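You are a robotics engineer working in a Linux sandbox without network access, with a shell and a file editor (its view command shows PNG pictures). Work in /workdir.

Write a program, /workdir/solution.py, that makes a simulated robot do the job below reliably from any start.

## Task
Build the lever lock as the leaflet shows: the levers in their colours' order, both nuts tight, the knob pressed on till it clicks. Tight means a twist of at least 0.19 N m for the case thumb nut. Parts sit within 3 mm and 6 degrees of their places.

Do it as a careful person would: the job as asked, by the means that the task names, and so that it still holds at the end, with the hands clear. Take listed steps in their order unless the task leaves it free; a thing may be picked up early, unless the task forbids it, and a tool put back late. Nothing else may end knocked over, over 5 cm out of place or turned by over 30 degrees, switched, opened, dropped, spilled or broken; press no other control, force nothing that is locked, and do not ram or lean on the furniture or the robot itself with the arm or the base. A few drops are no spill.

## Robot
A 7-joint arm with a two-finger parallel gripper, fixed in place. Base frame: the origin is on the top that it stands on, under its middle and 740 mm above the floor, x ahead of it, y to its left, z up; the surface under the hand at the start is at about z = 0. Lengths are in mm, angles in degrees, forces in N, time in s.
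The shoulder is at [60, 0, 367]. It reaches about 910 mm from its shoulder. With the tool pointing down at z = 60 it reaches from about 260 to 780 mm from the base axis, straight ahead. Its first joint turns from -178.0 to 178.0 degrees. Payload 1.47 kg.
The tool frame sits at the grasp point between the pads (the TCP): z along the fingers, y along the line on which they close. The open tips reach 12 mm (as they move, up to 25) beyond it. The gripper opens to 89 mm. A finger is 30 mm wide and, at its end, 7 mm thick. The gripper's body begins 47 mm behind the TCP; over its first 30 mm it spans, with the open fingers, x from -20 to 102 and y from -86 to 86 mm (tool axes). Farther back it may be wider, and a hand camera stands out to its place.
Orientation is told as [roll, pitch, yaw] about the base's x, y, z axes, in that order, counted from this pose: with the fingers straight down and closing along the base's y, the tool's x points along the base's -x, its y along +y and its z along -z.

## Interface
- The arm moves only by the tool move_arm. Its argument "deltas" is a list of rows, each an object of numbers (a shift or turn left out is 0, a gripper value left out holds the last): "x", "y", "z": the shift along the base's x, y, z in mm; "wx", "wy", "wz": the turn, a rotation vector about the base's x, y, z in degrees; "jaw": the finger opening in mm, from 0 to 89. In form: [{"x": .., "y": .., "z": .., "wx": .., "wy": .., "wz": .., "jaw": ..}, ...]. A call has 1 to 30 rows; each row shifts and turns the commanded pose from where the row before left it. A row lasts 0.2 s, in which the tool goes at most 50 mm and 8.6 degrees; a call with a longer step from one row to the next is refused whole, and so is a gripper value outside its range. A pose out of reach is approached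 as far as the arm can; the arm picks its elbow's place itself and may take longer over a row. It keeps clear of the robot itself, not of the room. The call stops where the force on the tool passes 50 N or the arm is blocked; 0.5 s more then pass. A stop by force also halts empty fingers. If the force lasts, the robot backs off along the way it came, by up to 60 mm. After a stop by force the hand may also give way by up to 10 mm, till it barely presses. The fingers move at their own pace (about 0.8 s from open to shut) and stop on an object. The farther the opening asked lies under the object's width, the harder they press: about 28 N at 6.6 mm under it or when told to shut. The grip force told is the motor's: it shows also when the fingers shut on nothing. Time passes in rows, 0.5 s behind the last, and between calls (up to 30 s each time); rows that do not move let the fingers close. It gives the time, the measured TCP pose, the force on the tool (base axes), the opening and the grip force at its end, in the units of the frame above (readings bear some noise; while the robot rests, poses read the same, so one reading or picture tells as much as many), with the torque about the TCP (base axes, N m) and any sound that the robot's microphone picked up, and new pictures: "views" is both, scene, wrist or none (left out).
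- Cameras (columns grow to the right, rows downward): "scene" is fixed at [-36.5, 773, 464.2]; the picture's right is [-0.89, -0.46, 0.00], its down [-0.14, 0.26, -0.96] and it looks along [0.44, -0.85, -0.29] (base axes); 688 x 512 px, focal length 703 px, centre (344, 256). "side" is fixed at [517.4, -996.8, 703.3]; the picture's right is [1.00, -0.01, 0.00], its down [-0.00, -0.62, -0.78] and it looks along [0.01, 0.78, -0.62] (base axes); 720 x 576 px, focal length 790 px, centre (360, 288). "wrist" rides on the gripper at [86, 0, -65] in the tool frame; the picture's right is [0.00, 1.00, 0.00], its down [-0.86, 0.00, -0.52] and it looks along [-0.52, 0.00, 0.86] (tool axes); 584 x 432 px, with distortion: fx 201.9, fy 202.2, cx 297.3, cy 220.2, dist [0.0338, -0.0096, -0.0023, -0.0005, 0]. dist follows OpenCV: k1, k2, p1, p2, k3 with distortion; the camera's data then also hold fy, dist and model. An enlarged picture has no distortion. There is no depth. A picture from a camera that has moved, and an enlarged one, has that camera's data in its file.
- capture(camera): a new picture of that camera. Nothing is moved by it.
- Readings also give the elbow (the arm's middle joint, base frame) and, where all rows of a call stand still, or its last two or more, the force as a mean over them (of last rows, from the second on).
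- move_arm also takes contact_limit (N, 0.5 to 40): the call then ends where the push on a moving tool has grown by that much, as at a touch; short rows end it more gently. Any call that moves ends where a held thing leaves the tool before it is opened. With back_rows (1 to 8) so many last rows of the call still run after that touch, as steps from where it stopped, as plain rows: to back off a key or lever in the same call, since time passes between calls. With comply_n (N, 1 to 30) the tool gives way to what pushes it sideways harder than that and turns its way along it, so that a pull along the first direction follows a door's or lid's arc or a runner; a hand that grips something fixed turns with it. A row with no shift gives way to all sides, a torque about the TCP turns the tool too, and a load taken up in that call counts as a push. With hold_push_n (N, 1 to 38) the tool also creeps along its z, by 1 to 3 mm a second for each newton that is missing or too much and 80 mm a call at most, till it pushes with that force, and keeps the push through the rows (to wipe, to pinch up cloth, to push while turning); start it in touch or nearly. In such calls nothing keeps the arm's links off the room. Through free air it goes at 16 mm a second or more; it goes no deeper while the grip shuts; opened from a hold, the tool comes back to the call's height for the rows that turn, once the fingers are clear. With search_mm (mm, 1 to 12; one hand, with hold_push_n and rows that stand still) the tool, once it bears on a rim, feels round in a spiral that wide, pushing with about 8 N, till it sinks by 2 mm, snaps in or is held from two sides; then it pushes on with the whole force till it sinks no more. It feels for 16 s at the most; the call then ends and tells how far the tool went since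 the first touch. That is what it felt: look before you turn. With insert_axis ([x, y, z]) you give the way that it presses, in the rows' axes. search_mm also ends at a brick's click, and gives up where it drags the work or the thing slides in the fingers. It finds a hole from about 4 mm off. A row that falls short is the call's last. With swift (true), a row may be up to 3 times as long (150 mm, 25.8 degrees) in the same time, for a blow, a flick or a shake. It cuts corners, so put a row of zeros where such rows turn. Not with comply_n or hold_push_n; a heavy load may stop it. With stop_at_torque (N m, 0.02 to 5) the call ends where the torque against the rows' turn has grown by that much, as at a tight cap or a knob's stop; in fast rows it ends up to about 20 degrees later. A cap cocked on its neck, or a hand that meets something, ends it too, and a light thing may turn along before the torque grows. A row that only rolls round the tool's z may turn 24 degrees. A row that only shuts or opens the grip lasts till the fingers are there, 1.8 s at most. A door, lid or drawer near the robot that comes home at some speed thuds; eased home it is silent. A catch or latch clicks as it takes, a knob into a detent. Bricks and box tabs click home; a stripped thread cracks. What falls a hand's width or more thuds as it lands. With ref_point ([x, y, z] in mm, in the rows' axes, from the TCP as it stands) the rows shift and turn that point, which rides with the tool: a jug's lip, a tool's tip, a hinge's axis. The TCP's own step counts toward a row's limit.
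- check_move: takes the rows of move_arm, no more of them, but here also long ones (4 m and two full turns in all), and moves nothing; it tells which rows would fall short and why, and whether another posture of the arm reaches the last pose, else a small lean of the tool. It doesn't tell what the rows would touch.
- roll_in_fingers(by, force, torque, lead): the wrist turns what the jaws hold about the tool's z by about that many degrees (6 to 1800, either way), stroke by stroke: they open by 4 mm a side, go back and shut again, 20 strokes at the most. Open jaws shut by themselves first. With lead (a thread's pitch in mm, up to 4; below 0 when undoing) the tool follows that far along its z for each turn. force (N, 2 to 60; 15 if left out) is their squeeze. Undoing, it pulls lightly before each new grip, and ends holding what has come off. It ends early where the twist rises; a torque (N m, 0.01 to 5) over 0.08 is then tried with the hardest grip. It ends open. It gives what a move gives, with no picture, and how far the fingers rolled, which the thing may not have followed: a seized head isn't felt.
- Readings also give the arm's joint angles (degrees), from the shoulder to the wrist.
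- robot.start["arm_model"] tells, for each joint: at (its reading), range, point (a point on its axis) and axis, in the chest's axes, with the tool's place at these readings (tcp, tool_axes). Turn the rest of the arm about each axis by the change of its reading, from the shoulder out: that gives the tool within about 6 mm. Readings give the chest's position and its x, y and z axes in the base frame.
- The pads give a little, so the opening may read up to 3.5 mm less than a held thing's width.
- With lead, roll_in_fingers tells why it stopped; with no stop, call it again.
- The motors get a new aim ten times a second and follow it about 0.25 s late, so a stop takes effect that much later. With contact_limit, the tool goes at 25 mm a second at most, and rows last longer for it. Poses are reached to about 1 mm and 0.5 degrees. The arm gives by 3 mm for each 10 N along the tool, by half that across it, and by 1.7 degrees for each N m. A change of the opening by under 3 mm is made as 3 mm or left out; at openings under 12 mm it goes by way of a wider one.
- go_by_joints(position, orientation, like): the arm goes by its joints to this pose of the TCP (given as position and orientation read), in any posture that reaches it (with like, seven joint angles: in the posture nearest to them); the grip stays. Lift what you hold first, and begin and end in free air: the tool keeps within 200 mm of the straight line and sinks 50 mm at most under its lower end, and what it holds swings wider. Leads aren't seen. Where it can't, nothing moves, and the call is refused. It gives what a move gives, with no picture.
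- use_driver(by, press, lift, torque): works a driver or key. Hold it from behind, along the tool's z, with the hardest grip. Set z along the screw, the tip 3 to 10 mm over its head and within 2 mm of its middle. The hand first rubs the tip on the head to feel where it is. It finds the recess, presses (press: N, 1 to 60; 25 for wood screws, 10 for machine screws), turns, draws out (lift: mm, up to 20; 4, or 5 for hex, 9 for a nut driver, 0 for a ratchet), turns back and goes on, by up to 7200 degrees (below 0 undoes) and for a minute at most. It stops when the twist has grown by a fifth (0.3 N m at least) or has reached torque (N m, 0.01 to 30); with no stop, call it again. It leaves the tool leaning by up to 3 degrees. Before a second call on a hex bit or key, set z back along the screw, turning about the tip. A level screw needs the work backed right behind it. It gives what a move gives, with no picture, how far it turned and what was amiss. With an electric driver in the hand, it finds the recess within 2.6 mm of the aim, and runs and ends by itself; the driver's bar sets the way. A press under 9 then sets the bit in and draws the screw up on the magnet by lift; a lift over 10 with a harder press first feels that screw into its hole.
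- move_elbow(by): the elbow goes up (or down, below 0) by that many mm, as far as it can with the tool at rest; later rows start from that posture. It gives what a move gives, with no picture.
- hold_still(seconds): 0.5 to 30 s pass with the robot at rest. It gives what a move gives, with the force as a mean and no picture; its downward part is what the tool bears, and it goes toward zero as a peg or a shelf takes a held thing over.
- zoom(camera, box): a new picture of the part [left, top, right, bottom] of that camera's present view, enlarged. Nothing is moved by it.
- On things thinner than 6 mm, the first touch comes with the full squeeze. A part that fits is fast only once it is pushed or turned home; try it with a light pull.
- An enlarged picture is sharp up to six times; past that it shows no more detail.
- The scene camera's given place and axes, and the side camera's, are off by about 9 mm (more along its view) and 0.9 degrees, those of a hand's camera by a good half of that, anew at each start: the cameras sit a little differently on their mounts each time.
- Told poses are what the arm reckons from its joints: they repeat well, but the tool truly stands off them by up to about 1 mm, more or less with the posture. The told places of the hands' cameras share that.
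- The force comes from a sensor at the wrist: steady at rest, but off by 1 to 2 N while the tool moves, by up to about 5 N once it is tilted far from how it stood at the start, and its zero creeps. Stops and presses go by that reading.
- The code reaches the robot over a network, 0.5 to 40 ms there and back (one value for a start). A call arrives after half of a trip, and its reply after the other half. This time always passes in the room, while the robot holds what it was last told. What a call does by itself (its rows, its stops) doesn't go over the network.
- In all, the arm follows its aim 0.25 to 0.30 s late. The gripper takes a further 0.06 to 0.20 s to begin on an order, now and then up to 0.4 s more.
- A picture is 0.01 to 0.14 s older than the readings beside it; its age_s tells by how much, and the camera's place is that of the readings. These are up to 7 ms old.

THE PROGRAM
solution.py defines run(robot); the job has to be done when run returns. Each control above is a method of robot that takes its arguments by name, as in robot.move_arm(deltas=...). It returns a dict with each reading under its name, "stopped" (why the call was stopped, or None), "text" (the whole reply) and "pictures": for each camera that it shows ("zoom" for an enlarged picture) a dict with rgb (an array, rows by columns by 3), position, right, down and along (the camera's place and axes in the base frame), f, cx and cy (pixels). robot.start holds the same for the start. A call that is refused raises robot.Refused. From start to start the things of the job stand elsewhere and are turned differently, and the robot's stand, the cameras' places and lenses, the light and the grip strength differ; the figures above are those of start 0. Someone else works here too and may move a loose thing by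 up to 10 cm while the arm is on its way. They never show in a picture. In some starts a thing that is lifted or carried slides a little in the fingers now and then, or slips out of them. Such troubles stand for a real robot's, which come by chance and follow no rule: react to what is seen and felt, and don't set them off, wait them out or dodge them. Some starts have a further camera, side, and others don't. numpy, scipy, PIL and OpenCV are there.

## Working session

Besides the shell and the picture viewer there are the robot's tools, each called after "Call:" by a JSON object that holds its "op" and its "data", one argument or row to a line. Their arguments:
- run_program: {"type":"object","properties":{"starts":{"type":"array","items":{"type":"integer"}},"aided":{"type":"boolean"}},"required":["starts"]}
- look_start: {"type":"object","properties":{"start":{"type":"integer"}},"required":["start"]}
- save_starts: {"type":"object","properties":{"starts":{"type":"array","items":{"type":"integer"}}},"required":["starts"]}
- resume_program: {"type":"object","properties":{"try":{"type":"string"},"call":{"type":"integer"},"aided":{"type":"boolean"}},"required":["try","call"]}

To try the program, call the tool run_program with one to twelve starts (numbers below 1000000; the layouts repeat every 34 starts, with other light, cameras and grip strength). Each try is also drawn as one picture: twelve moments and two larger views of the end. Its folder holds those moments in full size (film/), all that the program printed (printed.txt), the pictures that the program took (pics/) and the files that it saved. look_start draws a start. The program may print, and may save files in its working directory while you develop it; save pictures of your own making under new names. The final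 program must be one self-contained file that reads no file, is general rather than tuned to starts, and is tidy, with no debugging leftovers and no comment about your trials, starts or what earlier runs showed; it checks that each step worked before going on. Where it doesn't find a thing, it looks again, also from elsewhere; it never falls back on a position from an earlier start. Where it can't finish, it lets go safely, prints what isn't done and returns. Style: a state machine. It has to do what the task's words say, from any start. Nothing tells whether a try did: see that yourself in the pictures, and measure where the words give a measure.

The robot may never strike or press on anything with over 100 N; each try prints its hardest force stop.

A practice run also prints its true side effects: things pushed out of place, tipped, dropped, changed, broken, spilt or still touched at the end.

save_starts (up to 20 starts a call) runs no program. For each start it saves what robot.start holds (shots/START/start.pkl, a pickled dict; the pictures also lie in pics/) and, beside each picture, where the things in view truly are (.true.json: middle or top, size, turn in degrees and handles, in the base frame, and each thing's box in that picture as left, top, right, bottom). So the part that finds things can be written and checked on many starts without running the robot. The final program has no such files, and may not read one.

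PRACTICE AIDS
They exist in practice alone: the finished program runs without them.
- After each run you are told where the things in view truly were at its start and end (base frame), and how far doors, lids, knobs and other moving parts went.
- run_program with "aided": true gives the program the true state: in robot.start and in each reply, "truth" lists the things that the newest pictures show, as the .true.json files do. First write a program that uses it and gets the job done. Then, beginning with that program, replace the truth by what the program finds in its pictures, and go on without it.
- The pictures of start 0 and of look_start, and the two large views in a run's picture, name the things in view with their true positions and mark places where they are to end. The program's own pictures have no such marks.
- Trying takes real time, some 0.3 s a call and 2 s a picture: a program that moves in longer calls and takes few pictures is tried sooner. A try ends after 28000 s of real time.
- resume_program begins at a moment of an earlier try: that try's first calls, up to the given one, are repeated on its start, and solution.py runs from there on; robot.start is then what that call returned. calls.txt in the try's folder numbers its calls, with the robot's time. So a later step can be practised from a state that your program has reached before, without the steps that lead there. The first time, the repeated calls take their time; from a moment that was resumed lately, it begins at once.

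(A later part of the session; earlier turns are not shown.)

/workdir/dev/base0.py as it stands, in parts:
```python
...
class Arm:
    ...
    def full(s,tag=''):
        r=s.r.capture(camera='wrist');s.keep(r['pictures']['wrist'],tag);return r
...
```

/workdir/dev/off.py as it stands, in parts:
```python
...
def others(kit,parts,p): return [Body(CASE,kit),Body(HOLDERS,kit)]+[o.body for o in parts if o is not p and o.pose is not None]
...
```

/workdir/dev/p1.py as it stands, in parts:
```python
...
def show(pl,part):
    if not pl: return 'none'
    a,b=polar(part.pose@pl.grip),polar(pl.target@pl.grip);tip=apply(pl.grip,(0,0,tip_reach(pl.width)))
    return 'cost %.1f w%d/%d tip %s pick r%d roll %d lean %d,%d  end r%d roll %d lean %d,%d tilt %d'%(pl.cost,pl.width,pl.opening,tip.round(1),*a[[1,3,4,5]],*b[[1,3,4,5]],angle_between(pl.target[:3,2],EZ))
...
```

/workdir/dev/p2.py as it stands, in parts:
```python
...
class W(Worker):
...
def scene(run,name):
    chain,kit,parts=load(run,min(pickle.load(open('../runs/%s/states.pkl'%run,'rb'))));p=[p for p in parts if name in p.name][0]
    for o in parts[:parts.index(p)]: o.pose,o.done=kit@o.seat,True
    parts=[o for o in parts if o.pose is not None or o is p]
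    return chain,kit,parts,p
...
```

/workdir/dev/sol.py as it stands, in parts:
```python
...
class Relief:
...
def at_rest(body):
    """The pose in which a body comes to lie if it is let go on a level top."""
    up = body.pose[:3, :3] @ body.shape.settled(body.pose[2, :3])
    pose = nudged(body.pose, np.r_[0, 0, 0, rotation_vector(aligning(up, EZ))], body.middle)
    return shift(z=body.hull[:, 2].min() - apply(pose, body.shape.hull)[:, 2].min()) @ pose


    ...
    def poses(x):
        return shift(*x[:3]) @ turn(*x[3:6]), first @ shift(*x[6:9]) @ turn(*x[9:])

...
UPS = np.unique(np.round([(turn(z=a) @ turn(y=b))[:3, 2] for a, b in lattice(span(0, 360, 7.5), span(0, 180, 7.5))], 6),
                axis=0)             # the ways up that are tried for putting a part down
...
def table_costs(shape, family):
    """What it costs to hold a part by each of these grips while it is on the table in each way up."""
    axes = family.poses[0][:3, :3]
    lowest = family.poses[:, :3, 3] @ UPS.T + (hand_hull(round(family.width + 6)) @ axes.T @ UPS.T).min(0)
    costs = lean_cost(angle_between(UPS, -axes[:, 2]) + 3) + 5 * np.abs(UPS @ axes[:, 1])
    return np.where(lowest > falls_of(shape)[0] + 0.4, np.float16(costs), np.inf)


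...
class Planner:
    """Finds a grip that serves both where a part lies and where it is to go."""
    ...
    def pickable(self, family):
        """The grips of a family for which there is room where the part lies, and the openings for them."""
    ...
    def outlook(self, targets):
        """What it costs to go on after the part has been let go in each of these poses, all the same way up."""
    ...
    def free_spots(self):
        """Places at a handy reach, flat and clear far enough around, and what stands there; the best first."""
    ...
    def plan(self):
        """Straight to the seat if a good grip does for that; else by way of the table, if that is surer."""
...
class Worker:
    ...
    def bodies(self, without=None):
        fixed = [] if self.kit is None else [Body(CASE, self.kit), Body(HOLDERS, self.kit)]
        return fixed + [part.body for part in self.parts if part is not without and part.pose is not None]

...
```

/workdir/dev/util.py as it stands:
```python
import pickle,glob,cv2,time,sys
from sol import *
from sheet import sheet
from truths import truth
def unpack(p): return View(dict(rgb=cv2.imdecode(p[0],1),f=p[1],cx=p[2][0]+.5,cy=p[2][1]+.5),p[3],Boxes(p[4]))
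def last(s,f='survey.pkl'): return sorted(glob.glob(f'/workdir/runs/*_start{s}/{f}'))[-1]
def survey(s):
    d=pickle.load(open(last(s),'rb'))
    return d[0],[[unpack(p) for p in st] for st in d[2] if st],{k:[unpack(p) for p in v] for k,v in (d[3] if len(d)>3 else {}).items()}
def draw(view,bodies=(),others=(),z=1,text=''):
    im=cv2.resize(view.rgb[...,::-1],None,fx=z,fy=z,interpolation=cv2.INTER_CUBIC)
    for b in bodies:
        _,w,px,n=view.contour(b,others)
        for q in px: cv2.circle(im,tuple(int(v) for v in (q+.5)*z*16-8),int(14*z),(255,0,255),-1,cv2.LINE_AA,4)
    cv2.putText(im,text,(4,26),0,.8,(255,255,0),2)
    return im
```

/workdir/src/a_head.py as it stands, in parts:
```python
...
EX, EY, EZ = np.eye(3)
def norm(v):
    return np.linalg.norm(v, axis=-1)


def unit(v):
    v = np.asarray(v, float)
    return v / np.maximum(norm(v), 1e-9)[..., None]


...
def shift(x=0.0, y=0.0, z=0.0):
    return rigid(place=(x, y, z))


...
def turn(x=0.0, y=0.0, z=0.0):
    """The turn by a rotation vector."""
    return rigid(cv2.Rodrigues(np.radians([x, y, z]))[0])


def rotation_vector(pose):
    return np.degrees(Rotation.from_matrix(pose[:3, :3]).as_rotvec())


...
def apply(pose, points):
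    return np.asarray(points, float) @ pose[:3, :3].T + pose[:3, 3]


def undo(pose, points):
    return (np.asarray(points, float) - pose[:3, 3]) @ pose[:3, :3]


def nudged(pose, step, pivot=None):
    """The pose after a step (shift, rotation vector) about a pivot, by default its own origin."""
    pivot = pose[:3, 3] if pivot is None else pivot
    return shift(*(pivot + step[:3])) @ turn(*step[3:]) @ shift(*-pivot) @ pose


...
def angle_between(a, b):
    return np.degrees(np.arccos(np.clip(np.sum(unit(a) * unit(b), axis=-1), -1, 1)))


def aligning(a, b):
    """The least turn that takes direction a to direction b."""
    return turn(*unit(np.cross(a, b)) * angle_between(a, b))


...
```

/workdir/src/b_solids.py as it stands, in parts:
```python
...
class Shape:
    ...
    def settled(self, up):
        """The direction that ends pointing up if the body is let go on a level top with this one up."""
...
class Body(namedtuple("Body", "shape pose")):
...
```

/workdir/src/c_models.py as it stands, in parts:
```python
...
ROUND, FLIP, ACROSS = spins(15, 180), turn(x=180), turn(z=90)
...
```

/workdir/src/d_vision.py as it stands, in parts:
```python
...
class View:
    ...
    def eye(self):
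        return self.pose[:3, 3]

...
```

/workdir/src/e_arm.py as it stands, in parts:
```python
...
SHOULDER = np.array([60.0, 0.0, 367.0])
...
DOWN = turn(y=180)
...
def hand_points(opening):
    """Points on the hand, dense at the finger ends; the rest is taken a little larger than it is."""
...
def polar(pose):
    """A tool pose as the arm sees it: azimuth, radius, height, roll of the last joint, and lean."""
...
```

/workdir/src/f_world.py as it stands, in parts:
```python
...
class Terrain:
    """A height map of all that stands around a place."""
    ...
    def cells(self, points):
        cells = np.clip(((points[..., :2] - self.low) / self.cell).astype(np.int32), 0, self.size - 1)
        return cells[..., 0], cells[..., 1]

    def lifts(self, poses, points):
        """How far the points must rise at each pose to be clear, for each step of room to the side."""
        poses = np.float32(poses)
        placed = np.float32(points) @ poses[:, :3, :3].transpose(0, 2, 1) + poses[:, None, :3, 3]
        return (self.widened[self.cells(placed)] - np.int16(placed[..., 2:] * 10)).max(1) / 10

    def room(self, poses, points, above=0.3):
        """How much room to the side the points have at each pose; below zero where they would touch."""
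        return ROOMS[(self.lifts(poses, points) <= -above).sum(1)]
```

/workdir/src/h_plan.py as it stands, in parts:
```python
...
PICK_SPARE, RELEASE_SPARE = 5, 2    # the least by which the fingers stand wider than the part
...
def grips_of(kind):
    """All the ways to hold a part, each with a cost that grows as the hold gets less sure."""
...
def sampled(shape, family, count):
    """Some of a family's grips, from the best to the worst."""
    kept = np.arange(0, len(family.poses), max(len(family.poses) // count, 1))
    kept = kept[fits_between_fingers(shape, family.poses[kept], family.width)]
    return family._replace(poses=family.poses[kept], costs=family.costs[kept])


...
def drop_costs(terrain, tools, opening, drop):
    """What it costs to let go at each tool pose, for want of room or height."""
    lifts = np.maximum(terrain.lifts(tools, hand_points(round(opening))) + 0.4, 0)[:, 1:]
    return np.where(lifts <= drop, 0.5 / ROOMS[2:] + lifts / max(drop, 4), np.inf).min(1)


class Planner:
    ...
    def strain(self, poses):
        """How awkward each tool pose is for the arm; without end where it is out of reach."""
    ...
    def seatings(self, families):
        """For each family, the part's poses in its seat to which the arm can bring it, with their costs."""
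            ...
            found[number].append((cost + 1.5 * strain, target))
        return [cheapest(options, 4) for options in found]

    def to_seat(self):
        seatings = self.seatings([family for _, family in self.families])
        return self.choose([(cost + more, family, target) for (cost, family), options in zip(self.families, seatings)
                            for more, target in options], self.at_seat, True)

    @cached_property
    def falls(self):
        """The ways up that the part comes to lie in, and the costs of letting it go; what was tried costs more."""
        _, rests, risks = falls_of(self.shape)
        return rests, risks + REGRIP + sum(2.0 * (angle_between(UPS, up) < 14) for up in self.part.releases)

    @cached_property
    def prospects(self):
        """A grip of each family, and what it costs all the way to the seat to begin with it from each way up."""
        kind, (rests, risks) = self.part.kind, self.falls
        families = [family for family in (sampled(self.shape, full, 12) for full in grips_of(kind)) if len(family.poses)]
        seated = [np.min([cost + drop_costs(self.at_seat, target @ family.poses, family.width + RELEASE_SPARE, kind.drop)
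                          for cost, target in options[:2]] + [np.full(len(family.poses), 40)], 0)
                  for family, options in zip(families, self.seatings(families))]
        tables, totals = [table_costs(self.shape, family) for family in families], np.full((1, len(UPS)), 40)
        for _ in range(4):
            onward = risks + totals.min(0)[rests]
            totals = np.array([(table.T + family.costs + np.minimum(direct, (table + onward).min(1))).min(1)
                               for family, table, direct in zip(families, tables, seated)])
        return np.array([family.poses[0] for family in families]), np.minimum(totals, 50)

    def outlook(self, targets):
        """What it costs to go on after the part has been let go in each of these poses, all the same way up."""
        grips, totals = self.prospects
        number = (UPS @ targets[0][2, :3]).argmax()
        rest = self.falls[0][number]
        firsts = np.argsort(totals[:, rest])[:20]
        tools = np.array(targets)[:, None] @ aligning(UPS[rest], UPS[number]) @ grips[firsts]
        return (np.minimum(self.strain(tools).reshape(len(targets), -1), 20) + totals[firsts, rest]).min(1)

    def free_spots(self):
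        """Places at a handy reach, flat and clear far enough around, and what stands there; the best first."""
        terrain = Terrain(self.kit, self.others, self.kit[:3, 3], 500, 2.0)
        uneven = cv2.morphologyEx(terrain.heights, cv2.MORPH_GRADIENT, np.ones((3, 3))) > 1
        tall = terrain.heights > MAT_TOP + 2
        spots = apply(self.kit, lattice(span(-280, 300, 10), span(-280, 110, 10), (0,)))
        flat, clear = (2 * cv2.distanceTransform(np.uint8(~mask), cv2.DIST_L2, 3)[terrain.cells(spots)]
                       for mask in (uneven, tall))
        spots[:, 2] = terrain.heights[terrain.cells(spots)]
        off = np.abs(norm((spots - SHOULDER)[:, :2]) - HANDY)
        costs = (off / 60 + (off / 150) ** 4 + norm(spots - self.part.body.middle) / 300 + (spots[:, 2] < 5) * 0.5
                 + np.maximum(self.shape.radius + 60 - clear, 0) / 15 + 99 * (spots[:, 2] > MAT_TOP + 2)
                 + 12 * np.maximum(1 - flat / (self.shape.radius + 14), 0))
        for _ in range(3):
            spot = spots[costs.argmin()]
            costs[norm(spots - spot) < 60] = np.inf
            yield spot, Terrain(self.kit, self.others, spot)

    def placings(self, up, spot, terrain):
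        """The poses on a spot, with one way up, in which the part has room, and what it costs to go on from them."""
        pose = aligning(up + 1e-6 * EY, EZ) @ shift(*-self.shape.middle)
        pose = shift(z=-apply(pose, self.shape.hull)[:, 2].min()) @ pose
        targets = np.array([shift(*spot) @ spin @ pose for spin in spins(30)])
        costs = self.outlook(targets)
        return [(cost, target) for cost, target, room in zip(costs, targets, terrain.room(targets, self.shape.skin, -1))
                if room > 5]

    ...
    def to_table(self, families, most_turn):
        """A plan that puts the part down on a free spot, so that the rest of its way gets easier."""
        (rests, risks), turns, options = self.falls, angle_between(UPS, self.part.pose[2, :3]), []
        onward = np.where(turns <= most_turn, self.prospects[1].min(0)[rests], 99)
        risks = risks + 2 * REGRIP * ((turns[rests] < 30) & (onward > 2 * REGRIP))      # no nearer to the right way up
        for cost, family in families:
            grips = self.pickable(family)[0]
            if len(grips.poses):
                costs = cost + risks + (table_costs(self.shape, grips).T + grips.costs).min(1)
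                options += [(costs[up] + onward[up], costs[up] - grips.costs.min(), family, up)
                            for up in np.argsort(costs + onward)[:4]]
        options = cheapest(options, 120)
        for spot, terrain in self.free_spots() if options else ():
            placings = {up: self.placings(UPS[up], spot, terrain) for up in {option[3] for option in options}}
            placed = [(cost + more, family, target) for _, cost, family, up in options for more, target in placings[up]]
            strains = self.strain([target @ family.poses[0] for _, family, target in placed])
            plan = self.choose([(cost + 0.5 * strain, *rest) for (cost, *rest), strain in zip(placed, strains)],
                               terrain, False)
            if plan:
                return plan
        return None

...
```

```bash
cd /workdir; cat dev/t_log.py dev/t_drop.py dev/p2.py dev/build.py; cat dev/S dev/L dev/I dev/J dev/show.py; ls runs/035_start68 | head -30; du -sh runs
```

```text
# ---- development tail: logs states and calls, saves overlays and resumable states
import pickle,time,traceback,os
STOP=globals().get('STOP');RESUME=globals().get('RESUME');LOG=open('log.txt','w');CALLS=[0];JOB=[None]
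def log(*a): print(*a,file=LOG,flush=True)
def r1(v,n=1): return str(np.round(np.asarray(v,float),n).tolist()).replace(', ',' ')
def pack(v): return (cv2.imencode('.jpg',v.rgb,[1,97])[1],v.f,v.centre,v.pose,v.screens.items)
class Spy:
    def __init__(s,r):
        s.r=r;s.start=r.start;s.Refused=r.Refused
        if RESUME:
            now=r.hold_still(seconds=.5);_,s.state,d=min(RESUME,key=lambda x:abs(x[0]+1.5-now['time_s']));d=pickle.loads(d);d['pictures']['wrist']['rgb']=np.zeros(d['pictures']['wrist']['rgb'],np.uint8);s.start={**now,**d}
        pickle.dump({k:s.start[k] if k!='pictures' else dict(wrist=s.start[k]['wrist']) for k in('arm_model','pictures','chest position')},open('start.pkl','wb'))
    def __getattr__(s,n):
        def call(**k):
            CALLS[0]+=1;o=getattr(s.r,n)(**k)
            if n=='check_move':
                if 'every row is in reach' not in o['text']: log('    #%d CHECK'%CALLS[0],o['text'][:200])
            elif n!='zoom':
                j=JOB[0];d=k.get('deltas',[]);tot=[sum(r.get(a,0) for r in d) for a in 'xyz']
                p=undo(j.kit,o['position']) if j.kit is not None else o['position']
                log('    #%d t%.0f %s n%d d%s %s-> %s F%s M%s w%.1f'%(CALLS[0],o['time_s'],n[:6],len(d),r1(tot),''.join('%s=%s '%(a[:7],b) for a,b in k.items() if a not in('deltas','position','orientation','like')),r1(p),r1(o['ft_force']),r1(o['wrist_torque'],2),o['width'])+(' j'+r1(o['joint angles'],0).replace('.0','') if len(d)>5 or not d else ''),(o['stopped'] or '').replace('the force on the tool changed by as much as was asked','TOUCH'),*['%s:%s'%(a,b) for a,b in o.items() if a not in s.start and a not in('stopped','text','pictures','truth') and 'mean' not in a and 'joints allow' not in a])
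                for l in o['text'].split('\n'):
                    if any(w in l.lower() for w in('sound','heard','click','thud','crack','leant')): log('      SOUND',l[:150])
                if o['stopped'] and not os.path.exists('stop.txt'): open('stop.txt','w').write(o['text'])
            return o
        return call
FITS=[]
_mv=Arm.move
def mv(s,*p,**k):
    o=_mv(s,*p,**k);j=JOB[0]
    if o and p and j.kit is not None: log('      miss',r1((s.tool-p[-1])[:3,3]@j.kit[:3,:3]))
    return o
Arm.move=mv
def spy_fit(name):
    f=globals()[name]
    def g(*a,**k):
        o=f(*a,**k);j=JOB[0]
        if name=='best_fit':
            if a[5]>.25: return o
            body,views,others=Body(a[0].shape,a[1][0]),a[2],a[3]
        else: body,views,others=a[0],a[1] if isinstance(a[1],list) else [a[1]],a[2]
        fr=a[3] if name=='fit_in_hand' else j.kit
        d=step_between(body.pose,o.pose,body.shape.middle);d=np.r_[d[:3]@fr[:3,:3],d[3:]@fr[:3,:3]]
        log('  F%d %s %s score %.2f seen %d moved %s at %s tilt %.1f'%(len(FITS),name,j.part and j.part.name,o.score,o.seen,r1(d),r1(apply(inverse(j.kit)@o.pose,body.shape.middle)),angle_between(o.pose[:3,2],EZ)))
        shapes=[CASE,HOLDERS]+[p.kind.shape for p in j.parts]
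        pickle.dump((name,shapes.index(body.shape),body.pose,o,[pack(v) for v in views],[(shapes.index(b.shape),b.pose) for b in others],fr,j.kit) if 0 else (name,shapes.index(body.shape),body.pose,tuple(o),[pack(v) for v in views],[(shapes.index(b.shape),b.pose) for b in others],fr,j.kit),open('F%d.pkl'%len(FITS),'wb'));FITS.append(1)
        return o
    globals()[name]=g
for n in('best_fit','fit_in_hand','fit_in_seat'): spy_fit(n)
_ck=Worker.check_kit
def ck(s,p):
    k=s.kit;o=_ck(s,p);log('  kit moved' if s.held is not None else '  kit seen',r1((apply(o,undo(k,p))-p)@k[:3,:3],2),'PUSHED' if s.kit is not k else '(none)' if o is k else '');return o
Worker.check_kit=ck
_sp=sight_parts
SV=[]
def sight_parts(parts,stations,fixed,kit,area,th):
    o=_sp(parts,stations,fixed,kit,area,th);shapes=[CASE,HOLDERS]+[p.kind.shape for p in JOB[0].parts];pickle.dump((kit,([p.name for p in parts],[(shapes.index(b.shape),b.pose) for b in fixed],area,th),[[pack(v) for v in s] for s in stations]),open('survey%d.pkl'%len(SV),'wb'));log('  V%d'%len(SV));SV.append(1)
    for k in dict.fromkeys(p.kind for p in parts): log('  sight',[p.name for p in parts if p.kind is k][0],' '.join('%.2f@%d,%d'%(f.score,*undo(kit,Body(k.shape,f.pose).middle)[:2]) for kk,f in o if kk is k)[:150])
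    return o
def run(robot):
    robot=Spy(robot);job=JOB[0]=Job(robot);state=job.start;states={};t0=time.time();trail=[]
    if RESUME:
        CALLS[0],job.kit,job.arm.mount,P,job.surveys=pickle.loads(robot.state);state=job.next_part;CALLS[0]+=1
        for p,(q,d) in zip(job.parts,P): p.pose,p.done,p.fast=q,d,d
        job.arm.chain.kit=job.kit
    while state:
        n=state.__name__
        if n=='next_part':
            states[CALLS[0]]=pickle.dumps((CALLS[0],job.kit,job.arm.mount,[(p.pose,p.done) for p in job.parts],job.surveys));pickle.dump(states,open('states.pkl','wb'))
            if STOP and any(p.done and p.name==STOP for p in job.parts): state=job.finish;continue
        log('==',n,job.part and job.part.name,'call',CALLS[0],'real %d'%(time.time()-t0),'mem',__import__('resource').getrusage(0).ru_maxrss//1024)
        if n=='approach':
            pl=job.plan;a,b=polar(job.part.pose@pl.grip),polar(pl.target@pl.grip)
            log('  plan %s cost %.1f w%d/%d tip %s pick r%d roll %d lean %d,%d  end r%d roll %d lean %d,%d tilt %d'%('seat' if pl.seating else 'TABLE',pl.cost,pl.width,pl.opening,r1(apply(pl.grip,(0,0,tip_reach(pl.width)))),*a[[1,3,4,5]],*b[[1,3,4,5]],angle_between(pl.target[:3,2],EZ)))
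        if n=='report':
            k=job.kit;print('kit',r1(k[:3,3]),round(heading(k[:3,0]),1)) if k is not None else 0
        try: state=state()
        except (Failure,robot.Refused) as f:
            log('!! FAILURE',f);state=job.after(f)
        except Exception: log(traceback.format_exc());print(traceback.format_exc()[-600:]);break
# ---- development tail (after t_log.py): drops parts once on purpose, skips those that cannot be finished
import zlib
FAILURES=90;DROPPED=set();ARMED=[0];RNG=[];DROP=globals().get('DROP','');TRUE={}
_carry,_order,_next=Job.carry,Arm.order,Job.next_part
def carry(s):
    if not RNG: RNG.append(np.random.default_rng(zlib.crc32(s.kit.tobytes())))
    if s.part.name not in DROPPED and (not DROP or any(w in s.part.name for w in DROP.split(','))): DROPPED.add(s.part.name);ARMED[0]=1
    return _carry(s)
def order(s,rows,**k):
    if ARMED[0] and len(rows)>4:
        ARMED[0]=0;n=RNG[0].integers(3,min(9,len(rows)-1)) if RNG[0].random()<.85 else RNG[0].integers(3,len(rows)-1)
        rows=[dict(r) for r in rows[:n+1]];rows[n-2]['jaw']=float(s.opening+9);log('  DROP',JOB[0].part.name,'row',n)
        _order(s,rows,**k);return _order(s,[{'jaw':0.}])
    return _order(s,rows,**k)
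def next_part(s):
    o=_next(s)
    if o==s.finish and not all(p.done for p in s.parts) and s.failures<FAILURES:
        log('!! SKIPPED',s.part.name);print('SKIPPED',s.part.name);s.part.done=True
        if s.part.kind is LEVER:
            for p in s.parts:
                if p.kind is LEVER and not p.done: p.seat=raised(p.seat,-3)
        return s.next_part
    return o
Job.carry,Arm.order,Job.next_part=carry,order,next_part
_zoom=Arm.zoom
def zoom(s,*a):
    class R:
        def zoom(_,**k):
            o=r.zoom(**k);j=JOB[0]
            if j.part and j.held is None and j.part.name in DROPPED:
                w=j.part.name.replace('first ','').replace('second ','').replace(' lever',' lock').replace('key','bit key').replace('knob','door knob')
                for t in o.get('truth') or ():
                    if w in t['name']:
                        p=undo(j.kit,t['centre']);key=(t['name'],*np.round(p/3))
                        if key not in TRUE: TRUE[key]=1;log('  true',t['name'],r1(p,0),'tilt',t['tilt'])
            return o
    r=s.robot;s.robot=R()
    try: return _zoom(s,*a)
    finally: s.robot=r
Arm.zoom=zoom
def after(s,f): 
    s.failures+=1;return s.recover if s.failures<=FAILURES else s.report
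Job.after=after
# p2.py SEED N [kinds] : plans for parts lying at random, without the robot
from off import *
rng=np.random.default_rng(int(sys.argv[1]) if sys.argv[1:] and sys.argv[1].isdigit() else 0);RUNS=['021_start%d'%s for s in (2,6,8,10,13,14,22,28)]
class W(Worker):
    def __init__(s,kit,parts): s.kit,s.parts,s.held=kit,parts,None
def solve(chain,kit,parts,p,verbose=False):
    w=W(kit,parts);w.part=p;out=[]
    for step in range(5):
        p.refused=();t=time.time();pl=Planner(chain,kit,w.bodies(p),p);terrain=w.overall(p)
        while len(p.refused)<16:
            a=pl.plan()
            if not a: return False,out+['NONE']
            if a.seating and p.kind is NUT:
                w.arm=None;a=a._replace(target=a.target@turn(z=polar(a.target@a.grip)[3]-polar(Job.on_nut(w))[3]))
            grip,end=p.pose@a.grip,a.target@a.grip;laden=w.outline(a.width,inverse(a.grip))
            path=[over(withdrawn(grip,25),w.overall(),mitten_points(round(a.opening))),withdrawn(grip,25),grip,*route(grip,over(end,terrain,laden),terrain,laden),end]
            j,ok=chain.solve(path)
            if ok.all(): break
            p.refused+=(grip,)
        else: return False,out+['REFUSED']
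        out.append('%s%s c%.1f L%d>%d j%d %.0fs%s'%('seat' if a.seating else 'T%s'%a.target[2,:3].round(1),'*'*int(a.give!=4),a.cost,angle_between(grip[:3,2],-EZ),angle_between(end[:3,2],-EZ),j[:,5].min(),time.time()-t,' ref%d'%len(p.refused) if p.refused else ''))
        if verbose: print(show(a,p))
        if a.seating: return True,out
        p.releases+=(a.target[2,:3],);p.pose=at_rest(Body(p.kind.shape,a.target))
    return False,out+['LOOP']
def scene(run,name):
    chain,kit,parts=load(run,min(pickle.load(open('../runs/%s/states.pkl'%run,'rb'))));p=[p for p in parts if name in p.name][0]
    for o in parts[:parts.index(p)]: o.pose,o.done=kit@o.seat,True
    parts=[o for o in parts if o.pose is not None or o is p]
    return chain,kit,parts,p
if __name__=='__main__':
  names=(sys.argv[3:] or 'dead red follower curtain latch keep cover first spindle knob key'.split())
  for name in names:
   for n in range(int(sys.argv[2])):
    chain,kit,parts,p=scene(rng.choice(RUNS),name);sh=p.kind.shape
    while True:
        up=sh.settled(unit(rng.normal(size=3)));c=apply(kit,(rng.uniform(-300,410),rng.uniform(-300,140),0));r=norm((c-SHOULDER)[:2])
        Q=turn(z=rng.uniform(0,360))@aligning(up,EZ)@shift(*-sh.middle);Q=shift(*c)@shift(z=-apply(Q,sh.hull)[:,2].min())@Q
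        T=Terrain(kit,others(kit,parts,p),c);h=T.heights[T.cells(apply(Q,sh.skin))]
        if 230<r<815 and np.ptp(h)<.5 and h.max()<12 and T.lifts([Q],sh.skin)[0,-3]<12: break
    p.pose=shift(z=h.max()-c[2])@Q;ok,out=solve(chain,kit,parts,p)
    print('ok ' if ok else 'BAD',name,'r%d up%s'%(r,up.round(1)),' | '.join(out),flush=True)
# build.py [VAR=value ...] [resume=RUNDIR:CALL] [tail.py ...]
import glob,sys,pickle
src=''.join(open(f).read() for f in sorted(glob.glob('/workdir/src/*.py')))
open('/workdir/dev/sol.py','w').write(src)
for f in sys.argv[1:]:
    if f.startswith('resume='):
        import re;R=[]
        for item in f[7:].split(','):
            d,c=item.split(':');d=glob.glob('/workdir/runs/%s*'%d)[0];S=pickle.load(open(d+'/states.pkl','rb'));c=max(S) if c=='last' else int(c)
            st=pickle.load(open(d+'/start.pkl' if glob.glob(d+'/start.pkl') else '/workdir/shots/%s/start.pkl'%re.search(r'start(\d+)',d)[1],'rb'));w=dict(st['pictures']['wrist']);w['rgb']=w['rgb'].shape
            t=[float(m[2]) for m in re.finditer(r'#(\d+) t(\d+)',open(d+'/log.txt').read()) if int(m[1])<=c][-1]
            R.append((t,S[c],pickle.dumps(dict(arm_model=st['arm_model'],pictures=dict(wrist=w),**{'chest position':st['chest position']}))));print(d,c,t)
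        src+='\nRESUME=%r\n'%R
    elif '=' in f: src+='\n%s=%r\n'%tuple(f.split('=',1))
    else: src+='\n\n'+open('/workdir/dev/'+f).read()
open('/workdir/solution.py','w').write(src)
compile(src,'solution.py','exec');print(len(src.splitlines()),'lines')
#!/usr/bin/env python3
# S RUN : per part: looks(e) picks(p) insertion tries(i) surveys(S) table(T) failures(!), lowest scores
import sys,glob,re
for d in sorted(glob.glob('/workdir/runs/%s*'%sys.argv[1])):
    out={};cur='-';real=0
    try: L=open(d+'/log.txt').read().splitlines()
    except: continue
    for l in L:
        m=re.match(r'== (\w+) (.*) call (\d+) real (\d+)',l)
        if m:
            st,p,c,real=m.groups()
            if st!='next_part': cur=p.replace(' lever','').replace(' bolt','')[:6]
            out[cur]=out.get(cur,'')+{'survey':'S','inspect':'e','pick':'p','park':'P','set_down':'T','tighten':'t','press':'k'}.get(st,'')
        elif l.startswith('  kit moved'): out[cur]+='i'
        elif l.startswith('!!'): out[cur]+='!%s '%c
        elif l.startswith('Traceback'): out[cur]+='CRASH'
    print(d.split('/')[-1],'real',real,' '.join('%s:%s'%(k,v) for k,v in out.items() if v not in('epi','S','','epit','epik') ))
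#!/bin/bash
# L RUN : fits, plans and failures ; L RUN a b : everything between two calls
f=$(ls -d /workdir/runs/$1*|head -1)/log.txt
if [ -z "$2" ]; then grep -E '^  (F[0-9]|plan|kit|DROP|true|sight)|^!!|== (survey|finish)|Trace|Error' $f | sed 's/best_fit //; s/fit_in_//; s/score //; s/moved //' | cut -c1-150
else awk -v a=$2 -v b=$3 '/^    #/{n=substr($1,2)+0} /^==/{n=$(NF-4)} n>=a&&n<=b' $f | sed 's/move_a //; s/contact=/c=/;s/^ *//' | cut -c1-${4:-170}; fi
#!/usr/bin/env python3
# I RUN : insertions with more than two tries: tool place (kit), force change (kit axes)
import sys,glob,re,numpy as np
for d in sorted(glob.glob('/workdir/runs/%s*'%sys.argv[1])):
    try: yaw=np.radians(float(re.search(r'kit \[.*\] (\S+)',open(d+'/printed.txt').read())[1]))
    except: continue
    R=np.array([[np.cos(yaw),np.sin(yaw),0],[-np.sin(yaw),np.cos(yaw),0],[0,0,1]]);cur=None;T=[];last=0
    for l in open(d+'/log.txt'):
        if l.startswith('=='):
            if cur and len(T)>int((sys.argv+[2])[2]): print(d[-11:],cur,' '.join('%.1f,%.1f,%.0f(%.1f,%.1f,%.1f)'%(*(p-T[-1][0]),*f) for p,f in T))
            cur=l.split()[2] if l.startswith('== insert') else None;T=[]
        m=re.search(r'-> \[(.*?)\] F\[(.*?)\]',l)
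        if m:
            p,f=(np.array(x.split(),float) for x in m.groups())
            if 'contact=2.5' in l: T.append((p,R@(f-last)))
            last=f
#!/usr/bin/env python3
# J RUN : posture statistics
import sys,glob,re,numpy as np
for d in sorted(glob.glob('/workdir/runs/%s*'%sys.argv[1])):
    L=open(d+'/log.txt').read();M=re.findall(r'#(\d+) t\d+ (\w+) .* j\[([-\d ]+)\]',L)
    J=np.array([[float(v) for v in m[2].split()] for m in M]);sw=abs(np.sin(np.radians(J[:,1]))*np.sin(np.radians(J[:,2])))
    fl=[m[0] for m,j in zip(M,J) if abs(j[2])>90 and int(m[0])>5]
    print(d[14:],'elbow calls',sum(m[1]=='move_e' for m in M),'goby',sum(m[1]=='go_by_' for m in M),'max swivel %.2f'%sw[3:].max(),'share>.6 %.2f'%(sw>.6).mean(),'flipped',fl[:1],fl[-1:],'j5',abs(J[:,4]).max(),'j6',J[:,5].min(),'CHECK',L.count('CHECK'))
# show.py RUN F1 F2 ... : overlays of logged fits -> s.png
from util import *
SH=[CASE,HOLDERS]+[p.kind.shape for p in parts_list()]
def load(run,n):
    name,i,guess,fit,views,others,fr,kit=pickle.load(open(glob.glob(f'/workdir/runs/{run}*/F{n}.pkl')[0],'rb'))
    return name,Body(SH[i],guess),Fit(*fit),[unpack(v) for v in views],[Body(SH[k],p) for k,p in others],fr,kit
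def grid(ims,cols,w,out='/workdir/dev/s.png'):
    ims=[cv2.resize(i,(w,int(w*.74)),interpolation=cv2.INTER_AREA) for i in ims];ims+=[ims[0]*0]*(-len(ims)%cols)
    cv2.imwrite(out,np.vstack([np.hstack(ims[i:i+cols]) for i in range(0,len(ims),cols)]))
if __name__=='__main__':
    ims=[]
    for n in sys.argv[2:]:
        run=sys.argv[1]
        if '/' in n: run,n=n.split('/')
        n,*k=n.split(':');name,b,fit,views,others,fr,kit=load(run,n)
        for v in ([views[int(k[0])]] if k else views): ims.append(draw(v,[Body(b.shape,fit.pose)],others,1,'%s F%s %.2f'%(run,n,fit.score)))
    grid(ims,*((2,584) if len(ims) in(2,4) else (3,520) if len(ims)<10 else (4,420)))
F0.pkl
F1.pkl
F10.pkl
F11.pkl
F12.pkl
F13.pkl
F14.pkl
F15.pkl
F16.pkl
F17.pkl
F18.pkl
F19.pkl
F2.pkl
F20.pkl
F21.pkl
F22.pkl
F23.pkl
F24.pkl
F25.pkl
F26.pkl
F27.pkl
F28.pkl
F29.pkl
F3.pkl
F30.pkl
F31.pkl
F32.pkl
F33.pkl
F34.pkl
F35.pkl
1.1G	runs
```

```bash
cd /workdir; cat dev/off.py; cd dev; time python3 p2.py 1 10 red
```

```text
# offline state of a run: load(run, call)
from util import *
import glob
def load(run,call=None):
    d=glob.glob('/workdir/runs/%s'%run)[0];S=pickle.load(open(d+'/states.pkl','rb'));call=call or max(S)
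    _,kit,mount,P,_=pickle.loads(S[call]);parts=parts_list()
    for p,(q,dn) in zip(parts,P): p.pose,p.done,p.fast=q,dn,dn
    chain=Chain(pickle.load(open(d+'/start.pkl','rb')));chain.kit=kit
    return chain,kit,parts
def others(kit,parts,p): return [Body(CASE,kit),Body(HOLDERS,kit)]+[o.body for o in parts if o is not p and o.pose is not None]
def show(pl,part):
    if not pl: return 'none'
    a,b=polar(part.pose@pl.grip),polar(pl.target@pl.grip);tip=apply(pl.grip,(0,0,tip_reach(pl.width)))
    return 'cost %.1f w%d/%d tip %s pick r%d roll %d lean %d,%d  end r%d roll %d lean %d,%d tilt %d'%(pl.cost,pl.width,pl.opening,tip.round(1),*a[[1,3,4,5]],*b[[1,3,4,5]],angle_between(pl.target[:3,2],EZ))
ok  red r396 up[-0.  0. -1.] T[ 0.  0. -1.] c36.3 L0>0 j14 2s | T[ 0.  0. -1.] c38.1 L0>0 j18 2s | T[-0.3  0.  -1. ] c39.2 L0>14 j18 2s | T[0.9 0.  0.4] c25.0 L59>52 j93 2s | seat c2.8 L0>0 j19 0s
ok  red r306 up[0. 0. 1.] seat c4.0 L9>9 j14 0s
ok  red r372 up[ 0. -0. -1.] T[ 0.  0. -1.] c37.3 L10>10 j15 2s | T[0.9 0.  0.4] c25.0 L60>52 j93 2s | seat c2.8 L0>0 j19 0s
ok  red r379 up[-0.  0.  1.] seat c3.3 L0>0 j11 0s
BAD red r729 up[ 0. -0. -1.] T[ 0.  0. -1.] c39.0 L0>0 j16 1s | T[ 0.  0. -1.] c42.6 L0>0 j16 2s | T[-0.3  0.  -1. ] c44.6 L0>14 j17 2s | T[ 0.3  0.  -1. ] c44.6 L0>14 j17 2s | T[ 0.1  0.2 -1. ]* c45.5 L0>15 j14 2s | LOOP
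BAD red r517 up[ 0.  0. -1.] T[ 0.  0. -1.] c39.6 L0>0 j16 1s | T[ 0.  0. -1.] c42.6 L0>0 j16 2s | T[-0.3  0.  -1. ] c44.6 L0>14 j17 2s | T[ 0.3  0.  -1. ] c44.6 L0>14 j17 2s | T[ 0.1  0.2 -1. ]* c45.5 L0>15 j14 2s | LOOP
ok  red r335 up[-0. -0. -1.] T[1.  0.  0.3] c26.2 L40>64 j62 2s | seat c2.8 L0>0 j23 0s
BAD red r726 up[-0.  0.  1.] NONE
ok  red r628 up[-0. -0.  1.] seat c3.0 L0>0 j27 0s
ok  red r310 up[-0. -0. -1.] T[ 0.  0. -1.] c37.5 L10>10 j13 2s | T[0.9 0.  0.4] c24.9 L60>52 j72 2s | seat c2.8 L0>0 j27 0s
real	0m37.787s
user	0m47.787s
sys	0m0.424s
```

```bash
cd /workdir/dev; cat > p5.py <<'E'
from p2 import *
chain,kit,parts,p=scene('021_start2','red');sh=p.kind.shape
for yaw in range(0,360,45):
    c=apply(kit,(-100,-220,0));Q=turn(z=yaw)@FLIP@shift(*-sh.middle);p.pose=shift(*c)@shift(z=1.5)@Q
    w=W(kit,parts);pl=Planner(chain,kit,w.bodies(p),p)
    rests,risks=pl.falls
    good=UPS[rests][:,2]>.9
    best=[]
    for cost,f in pl.families:
        g=pl.pickable(f)[0]
        if len(g.poses):
            t=(table_costs(sh,g).T+g.costs).min(1)+risks+cost
            t=np.where(good,t,np.inf)
            if np.isfinite(t.min()): best.append((round(t.min(),1),round(cost,1),int(angle_between((p.pose@f.poses[0])[:3,2],-EZ)),UPS[t.argmin()].round(2).tolist()))
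    print(yaw,'r',norm((c-SHOULDER)[:2]).round(),polar(p.pose@DOWN)[3].round(),sorted(best)[:3],'outlook',pl.outlook([p.pose]).round(1))
g,tot=pl.prospects;r=(UPS@-EZ).argmax();o=np.argsort(tot[:,r])[:20];print(tot[o,r].round(1));print([int(angle_between(g[i][:3,2],EZ)) for i in o])
E
python3 p5.py
```

```text
0 r 304.0 179.0 [] outlook [29.8]
45 r 304.0 130.0 [] outlook [29.8]
90 r 304.0 84.0 [] outlook [30.3]
135 r 304.0 41.0 [] outlook [30.2]
180 r 304.0 -1.0 [] outlook [30.2]
225 r 304.0 -43.0 [] outlook [30.2]
270 r 304.0 -86.0 [] outlook [30.3]
315 r 304.0 -133.0 [] outlook [29.8]
[23.7 28.7 28.7 29.6 29.6 29.6 29.6 29.7 29.7 29.7 29.7 30.6 30.6 30.7
 30.7 32.2 32.2 32.6 32.6 32.6]
[59, 0, 0, 9, 9, 10, 10, 9, 9, 9, 9, 19, 19, 19, 19, 40, 39, 29, 29, 29]
```

```bash
cd /workdir/dev; cat > p5.py <<'E'
from p2 import *
chain,kit,parts,p=scene('021_start2','red');sh=p.kind.shape
w=W(kit,parts);c=apply(kit,(-100,-220,0));p.pose=shift(*c)@shift(z=1.5)@FLIP@shift(*-sh.middle)
pl=Planner(chain,kit,w.bodies(p),p)
for c,_ in list(pl.free_spots()):
  print('spot',undo(kit,c).round(1),'r',norm((c-SHOULDER)[:2]).round())
  for yaw in range(0,360,30):
    Q=turn(z=yaw)@FLIP@shift(*-sh.middle);p.pose=shift(*c)@shift(z=1.5)@Q
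    pl=Planner(chain,kit,w.bodies(p),p)
    rests,risks=pl.falls
    good=UPS[rests][:,2]>.9
    best=[]
    for cost,f in pl.families:
        g=pl.pickable(f)[0]
        if len(g.poses):
            t=(table_costs(sh,g).T+g.costs).min(1)+risks+cost
            t=np.where(good,t,np.inf)
            if np.isfinite(t.min()): best.append((round(t.min(),1),round(cost,1),int(angle_between((p.pose@f.poses[0])[:3,2],-EZ)),UPS[t.argmin()].round(2).tolist()))
    print(yaw,polar(p.pose@DOWN)[3].round(),str(sorted(best)[:2]).replace('np.float64',''),'outlook',pl.outlook([p.pose]).round(1))
E
python3 p5.py
```

```text
spot [ 1.4e+02 -2.8e+02 -1.0e-01] r 548.0
0 173.0 [] outlook [28.7]
30 141.0 [] outlook [28.7]
60 111.0 [] outlook [28.7]
90 81.0 [] outlook [26.2]
120 51.0 [] outlook [28.7]
150 22.0 [] outlook [28.7]
180 -7.0 [] outlook [28.7]
210 -35.0 [] outlook [28.7]
240 -65.0 [((20.9), (2.6), 59, [0.92, 0.0, 0.38]), ((22.1), (2.0), 49, [0.97, -0.0, 0.26])] outlook [26.2]
270 -94.0 [((20.8), (2.5), 59, [0.92, 0.0, 0.38]), ((22.0), (1.9), 49, [0.97, -0.0, 0.26])] outlook [26.1]
300 -125.0 [] outlook [28.7]
330 -156.0 [] outlook [28.7]
spot [ 2.1e+02 -2.8e+02 -2.0e-01] r 618.0
0 174.0 [] outlook [28.7]
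30 142.0 [] outlook [28.7]
60 112.0 [] outlook [28.7]
90 82.0 [] outlook [26.1]
120 52.0 [] outlook [26.2]
150 23.0 [] outlook [28.7]
180 -6.0 [] outlook [28.7]
210 -35.0 [] outlook [28.7]
240 -64.0 [((20.8), (2.5), 59, [0.92, 0.0, 0.38]), ((22.0), (1.9), 49, [0.97, -0.0, 0.26])] outlook [26.1]
270 -94.0 [((21.9), (1.8), 49, [0.97, -0.0, 0.26])] outlook [28.7]
300 -124.0 [] outlook [28.7]
330 -155.0 [] outlook [28.7]
spot [ 1.2e+02 -2.2e+02 -1.0e-01] r 524.0
0 179.0 [] outlook [28.7]
30 148.0 [] outlook [28.7]
60 117.0 [] outlook [28.7]
90 87.0 [] outlook [26.2]
120 57.0 [] outlook [28.7]
150 28.0 [] outlook [28.7]
180 -1.0 [] outlook [28.7]
210 -29.0 [] outlook [28.7]
240 -58.0 [((22.1), (2.0), 49, [0.97, -0.0, 0.26])] outlook [28.7]
270 -88.0 [((20.9), (2.5), 59, [0.92, 0.0, 0.38]), ((22.1), (1.9), 49, [0.97, -0.0, 0.26])] outlook [26.2]
300 -118.0 [((22.1), (1.9), 49, [0.97, -0.0, 0.26])] outlook [28.7]
330 -149.0 [] outlook [28.7]
```

```bash
cd /workdir; cat dev/E; dev/E <<'E'
cut('src/h_plan.py','    @cached_property\n    def prospects(self):','    def free_spots(self):','''    @cached_property
    def prospects(self):
        """For each family and each way up: its best grip to begin with, and the cost all the way to the seat."""
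        kind, (rests, risks), every = self.part.kind, self.falls, grips_of(self.part.kind)
        families = [sampled(self.shape, family, max(6000 // len(every), 12)) for family in every]
        families = [family for family in families if len(family.poses)]
        seated = [np.min([cost + drop_costs(self.at_seat, target @ family.poses, family.width + RELEASE_SPARE, kind.drop)
                          for cost, target in options[:2]] + [np.full(len(family.poses), 40)], 0)
                  for family, options in zip(families, self.seatings(families))]
        tables = [table_costs(self.shape, family) for family in families]
        firsts, totals = np.zeros((len(families), len(UPS)), np.int16), np.full((len(families), len(UPS)), 40.0)
        for _ in range(4):
            onward = risks + totals.min(0)[rests]
            for number, (family, table, direct) in enumerate(zip(families, tables, seated)):
                costs = table.T + family.costs + np.minimum(direct, (table + onward).min(1))
                firsts[number], totals[number] = costs.argmin(1), np.minimum(costs.min(1), 50)
        return families, firsts, totals

    def outlook(self, targets, terrain):
        """What it costs to go on after the part has been let go in each of these poses, all the same way up."""
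        families, firsts, totals = self.prospects
        number = (UPS @ targets[0][2, :3]).argmax()
        rest = self.falls[0][number]
        best = np.argsort(totals[:, rest])[:20]
        grips = np.array([families[family].poses[firsts[family, rest]] for family in best])
        rested = targets @ nudged(np.eye(4), np.r_[0, 0, 0, rotation_vector(aligning(UPS[rest], UPS[number]))],
                                  self.shape.middle)
        rested[:, 2, 3] += apply(targets[0], self.shape.hull)[:, 2].min() - apply(rested[0], self.shape.hull)[:, 2].min()
        tools = np.reshape(rested[:, None] @ grips, (-1, 4, 4))
        costs = self.strain(tools) + 20 * (terrain.room(tools, hand_points(40)[::7], -3) < 2)
        return (np.minimum(costs.reshape(len(targets), -1), 20) + totals[best, rest]).min(1)

''')
sub('src/h_plan.py','costs = self.outlook(targets)','costs = self.outlook(targets, terrain)','self.prospects[1].min(0)','self.prospects[2].min(0)')
E
python3 dev/build.py; cd dev; time python3 p2.py 1 10 red
```

```text
#!/bin/bash
# E : runs an edit script from stdin with sub/cut
cd /workdir/dev && (echo "from ed import *"; cat) | python3 -
2304 lines
ok  red r396 up[-0.  0. -1.] T[ 0.  0. -1.] c35.9 L0>0 j14 2s | T[0.9 0.  0.4] c24.6 L60>52 j93 2s | seat c2.8 L0>0 j19 0s
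ok  red r306 up[0. 0. 1.] seat c4.0 L9>9 j14 0s
ok  red r372 up[ 0. -0. -1.] T[ 0.  0. -1.] c36.9 L10>10 j15 2s | T[0.9 0.  0.4] c24.6 L60>52 j93 2s | seat c2.8 L0>0 j19 0s
ok  red r379 up[-0.  0.  1.] seat c3.3 L0>0 j11 0s
BAD red r729 up[ 0. -0. -1.] T[ 0.  0. -1.] c38.3 L0>0 j16 2s | T[ 0.  0. -1.] c42.0 L0>0 j16 2s | T[-0.3  0.  -1. ] c43.8 L0>14 j17 2s | T[ 0.3  0.  -1. ] c44.0 L0>14 j17 2s | T[ 0.1  0.2 -1. ]* c44.8 L0>15 j14 3s | LOOP
BAD red r517 up[ 0.  0. -1.] T[ 0.  0. -1.] c39.0 L0>0 j16 2s | T[ 0.  0. -1.] c42.0 L0>0 j16 2s | T[-0.3  0.  -1. ] c43.8 L0>14 j17 3s | T[ 0.3  0.  -1. ] c44.0 L0>14 j17 2s | T[ 0.1  0.2 -1. ]* c44.8 L0>15 j14 3s | LOOP
ok  red r335 up[-0. -0. -1.] T[1.  0.  0.3] c25.9 L40>64 j62 2s | seat c2.8 L0>0 j23 0s
BAD red r726 up[-0.  0.  1.] NONE
ok  red r628 up[-0. -0.  1.] seat c3.0 L0>0 j27 0s
ok  red r310 up[-0. -0. -1.] T[ 0.  0. -1.] c37.1 L10>10 j13 2s | T[0.9 0.  0.4] c24.6 L60>52 j72 2s | seat c2.8 L0>0 j27 0s
real	0m44.946s
user	0m54.749s
sys	0m0.300s
```

```bash
cd /workdir/dev; cat > p6.py <<'E'
from p2 import *
import p2
rng=np.random.default_rng(1)
for n in range(5):
    chain,kit,parts,p=scene(rng.choice(RUNS),'red');sh=p.kind.shape
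    while True:
        up=sh.settled(unit(rng.normal(size=3)));c=apply(kit,(rng.uniform(-300,410),rng.uniform(-300,140),0));r=norm((c-SHOULDER)[:2])
        Q=turn(z=rng.uniform(0,360))@aligning(up,EZ)@shift(*-sh.middle);Q=shift(*c)@shift(z=-apply(Q,sh.hull)[:,2].min())@Q
        T=Terrain(kit,others(kit,parts,p),c);h=T.heights[T.cells(apply(Q,sh.skin))]
        if 230<r<815 and np.ptp(h)<.5 and h.max()<12 and T.lifts([Q],sh.skin)[0,-3]<12: break
p.pose=shift(z=h.max()-c[2])@Q
w=W(kit,parts);pl=Planner(chain,kit,w.bodies(p),p);a=pl.plan();print(show(a,p),undo(kit,a.target[:3,3]).round(1))
print('outlook',pl.outlook(np.array([a.target]),Terrain(kit,w.bodies(p),a.target[:3,3])))
p.pose=at_rest(Body(sh,a.target));print(p.pose.round(3),a.target.round(3))
pl=Planner(chain,kit,w.bodies(p),p)
rests,risks=pl.falls;good=UPS[rests][:,2]>.9
for cost,f in pl.families:
    g=pl.pickable(f)[0];L=int(angle_between((p.pose@f.poses[0])[:3,2],-EZ))
    if L>35:
        t=np.where(good,(table_costs(sh,g).T+g.costs).min(1)+risks+cost,np.inf) if len(g.poses) else np.array([np.inf])
        print(L,round(cost,1),len(f.poses),len(g.poses),t.min().round(1))
E
python3 p6.py
```

```text
cost 38.3 w28/39 tip [51.  -0.   2.5] pick r707 roll 34 lean 0,0  end r455 roll -115 lean 0,0 tilt 179 [ 113.4 -255.9    3.2]
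outlook [28.10883975]
[[  -0.5     -0.866   -0.     343.42 ]
 [  -0.866    0.5      0.    -330.997]
 [   0.       0.      -1.       3.   ]
 [   0.       0.       0.       1.   ]] [[  -0.5     -0.866   -0.     343.42 ]
 [  -0.866    0.5      0.    -330.997]
 [   0.       0.      -1.       3.   ]
 [   0.       0.       0.       1.   ]]
40 1.1 58 0 inf
40 1.5 58 0 inf
50 1.6 58 0 inf
60 2.1 56 0 inf
60 2.1 39 0 inf
50 1.6 38 0 inf
40 1.5 38 6 inf
40 1.1 38 0 inf
40 1.1 38 0 inf
50 1.6 38 0 inf
60 2.1 39 0 inf
60 2.1 56 0 inf
50 1.6 58 0 inf
40 1.1 58 0 inf
```

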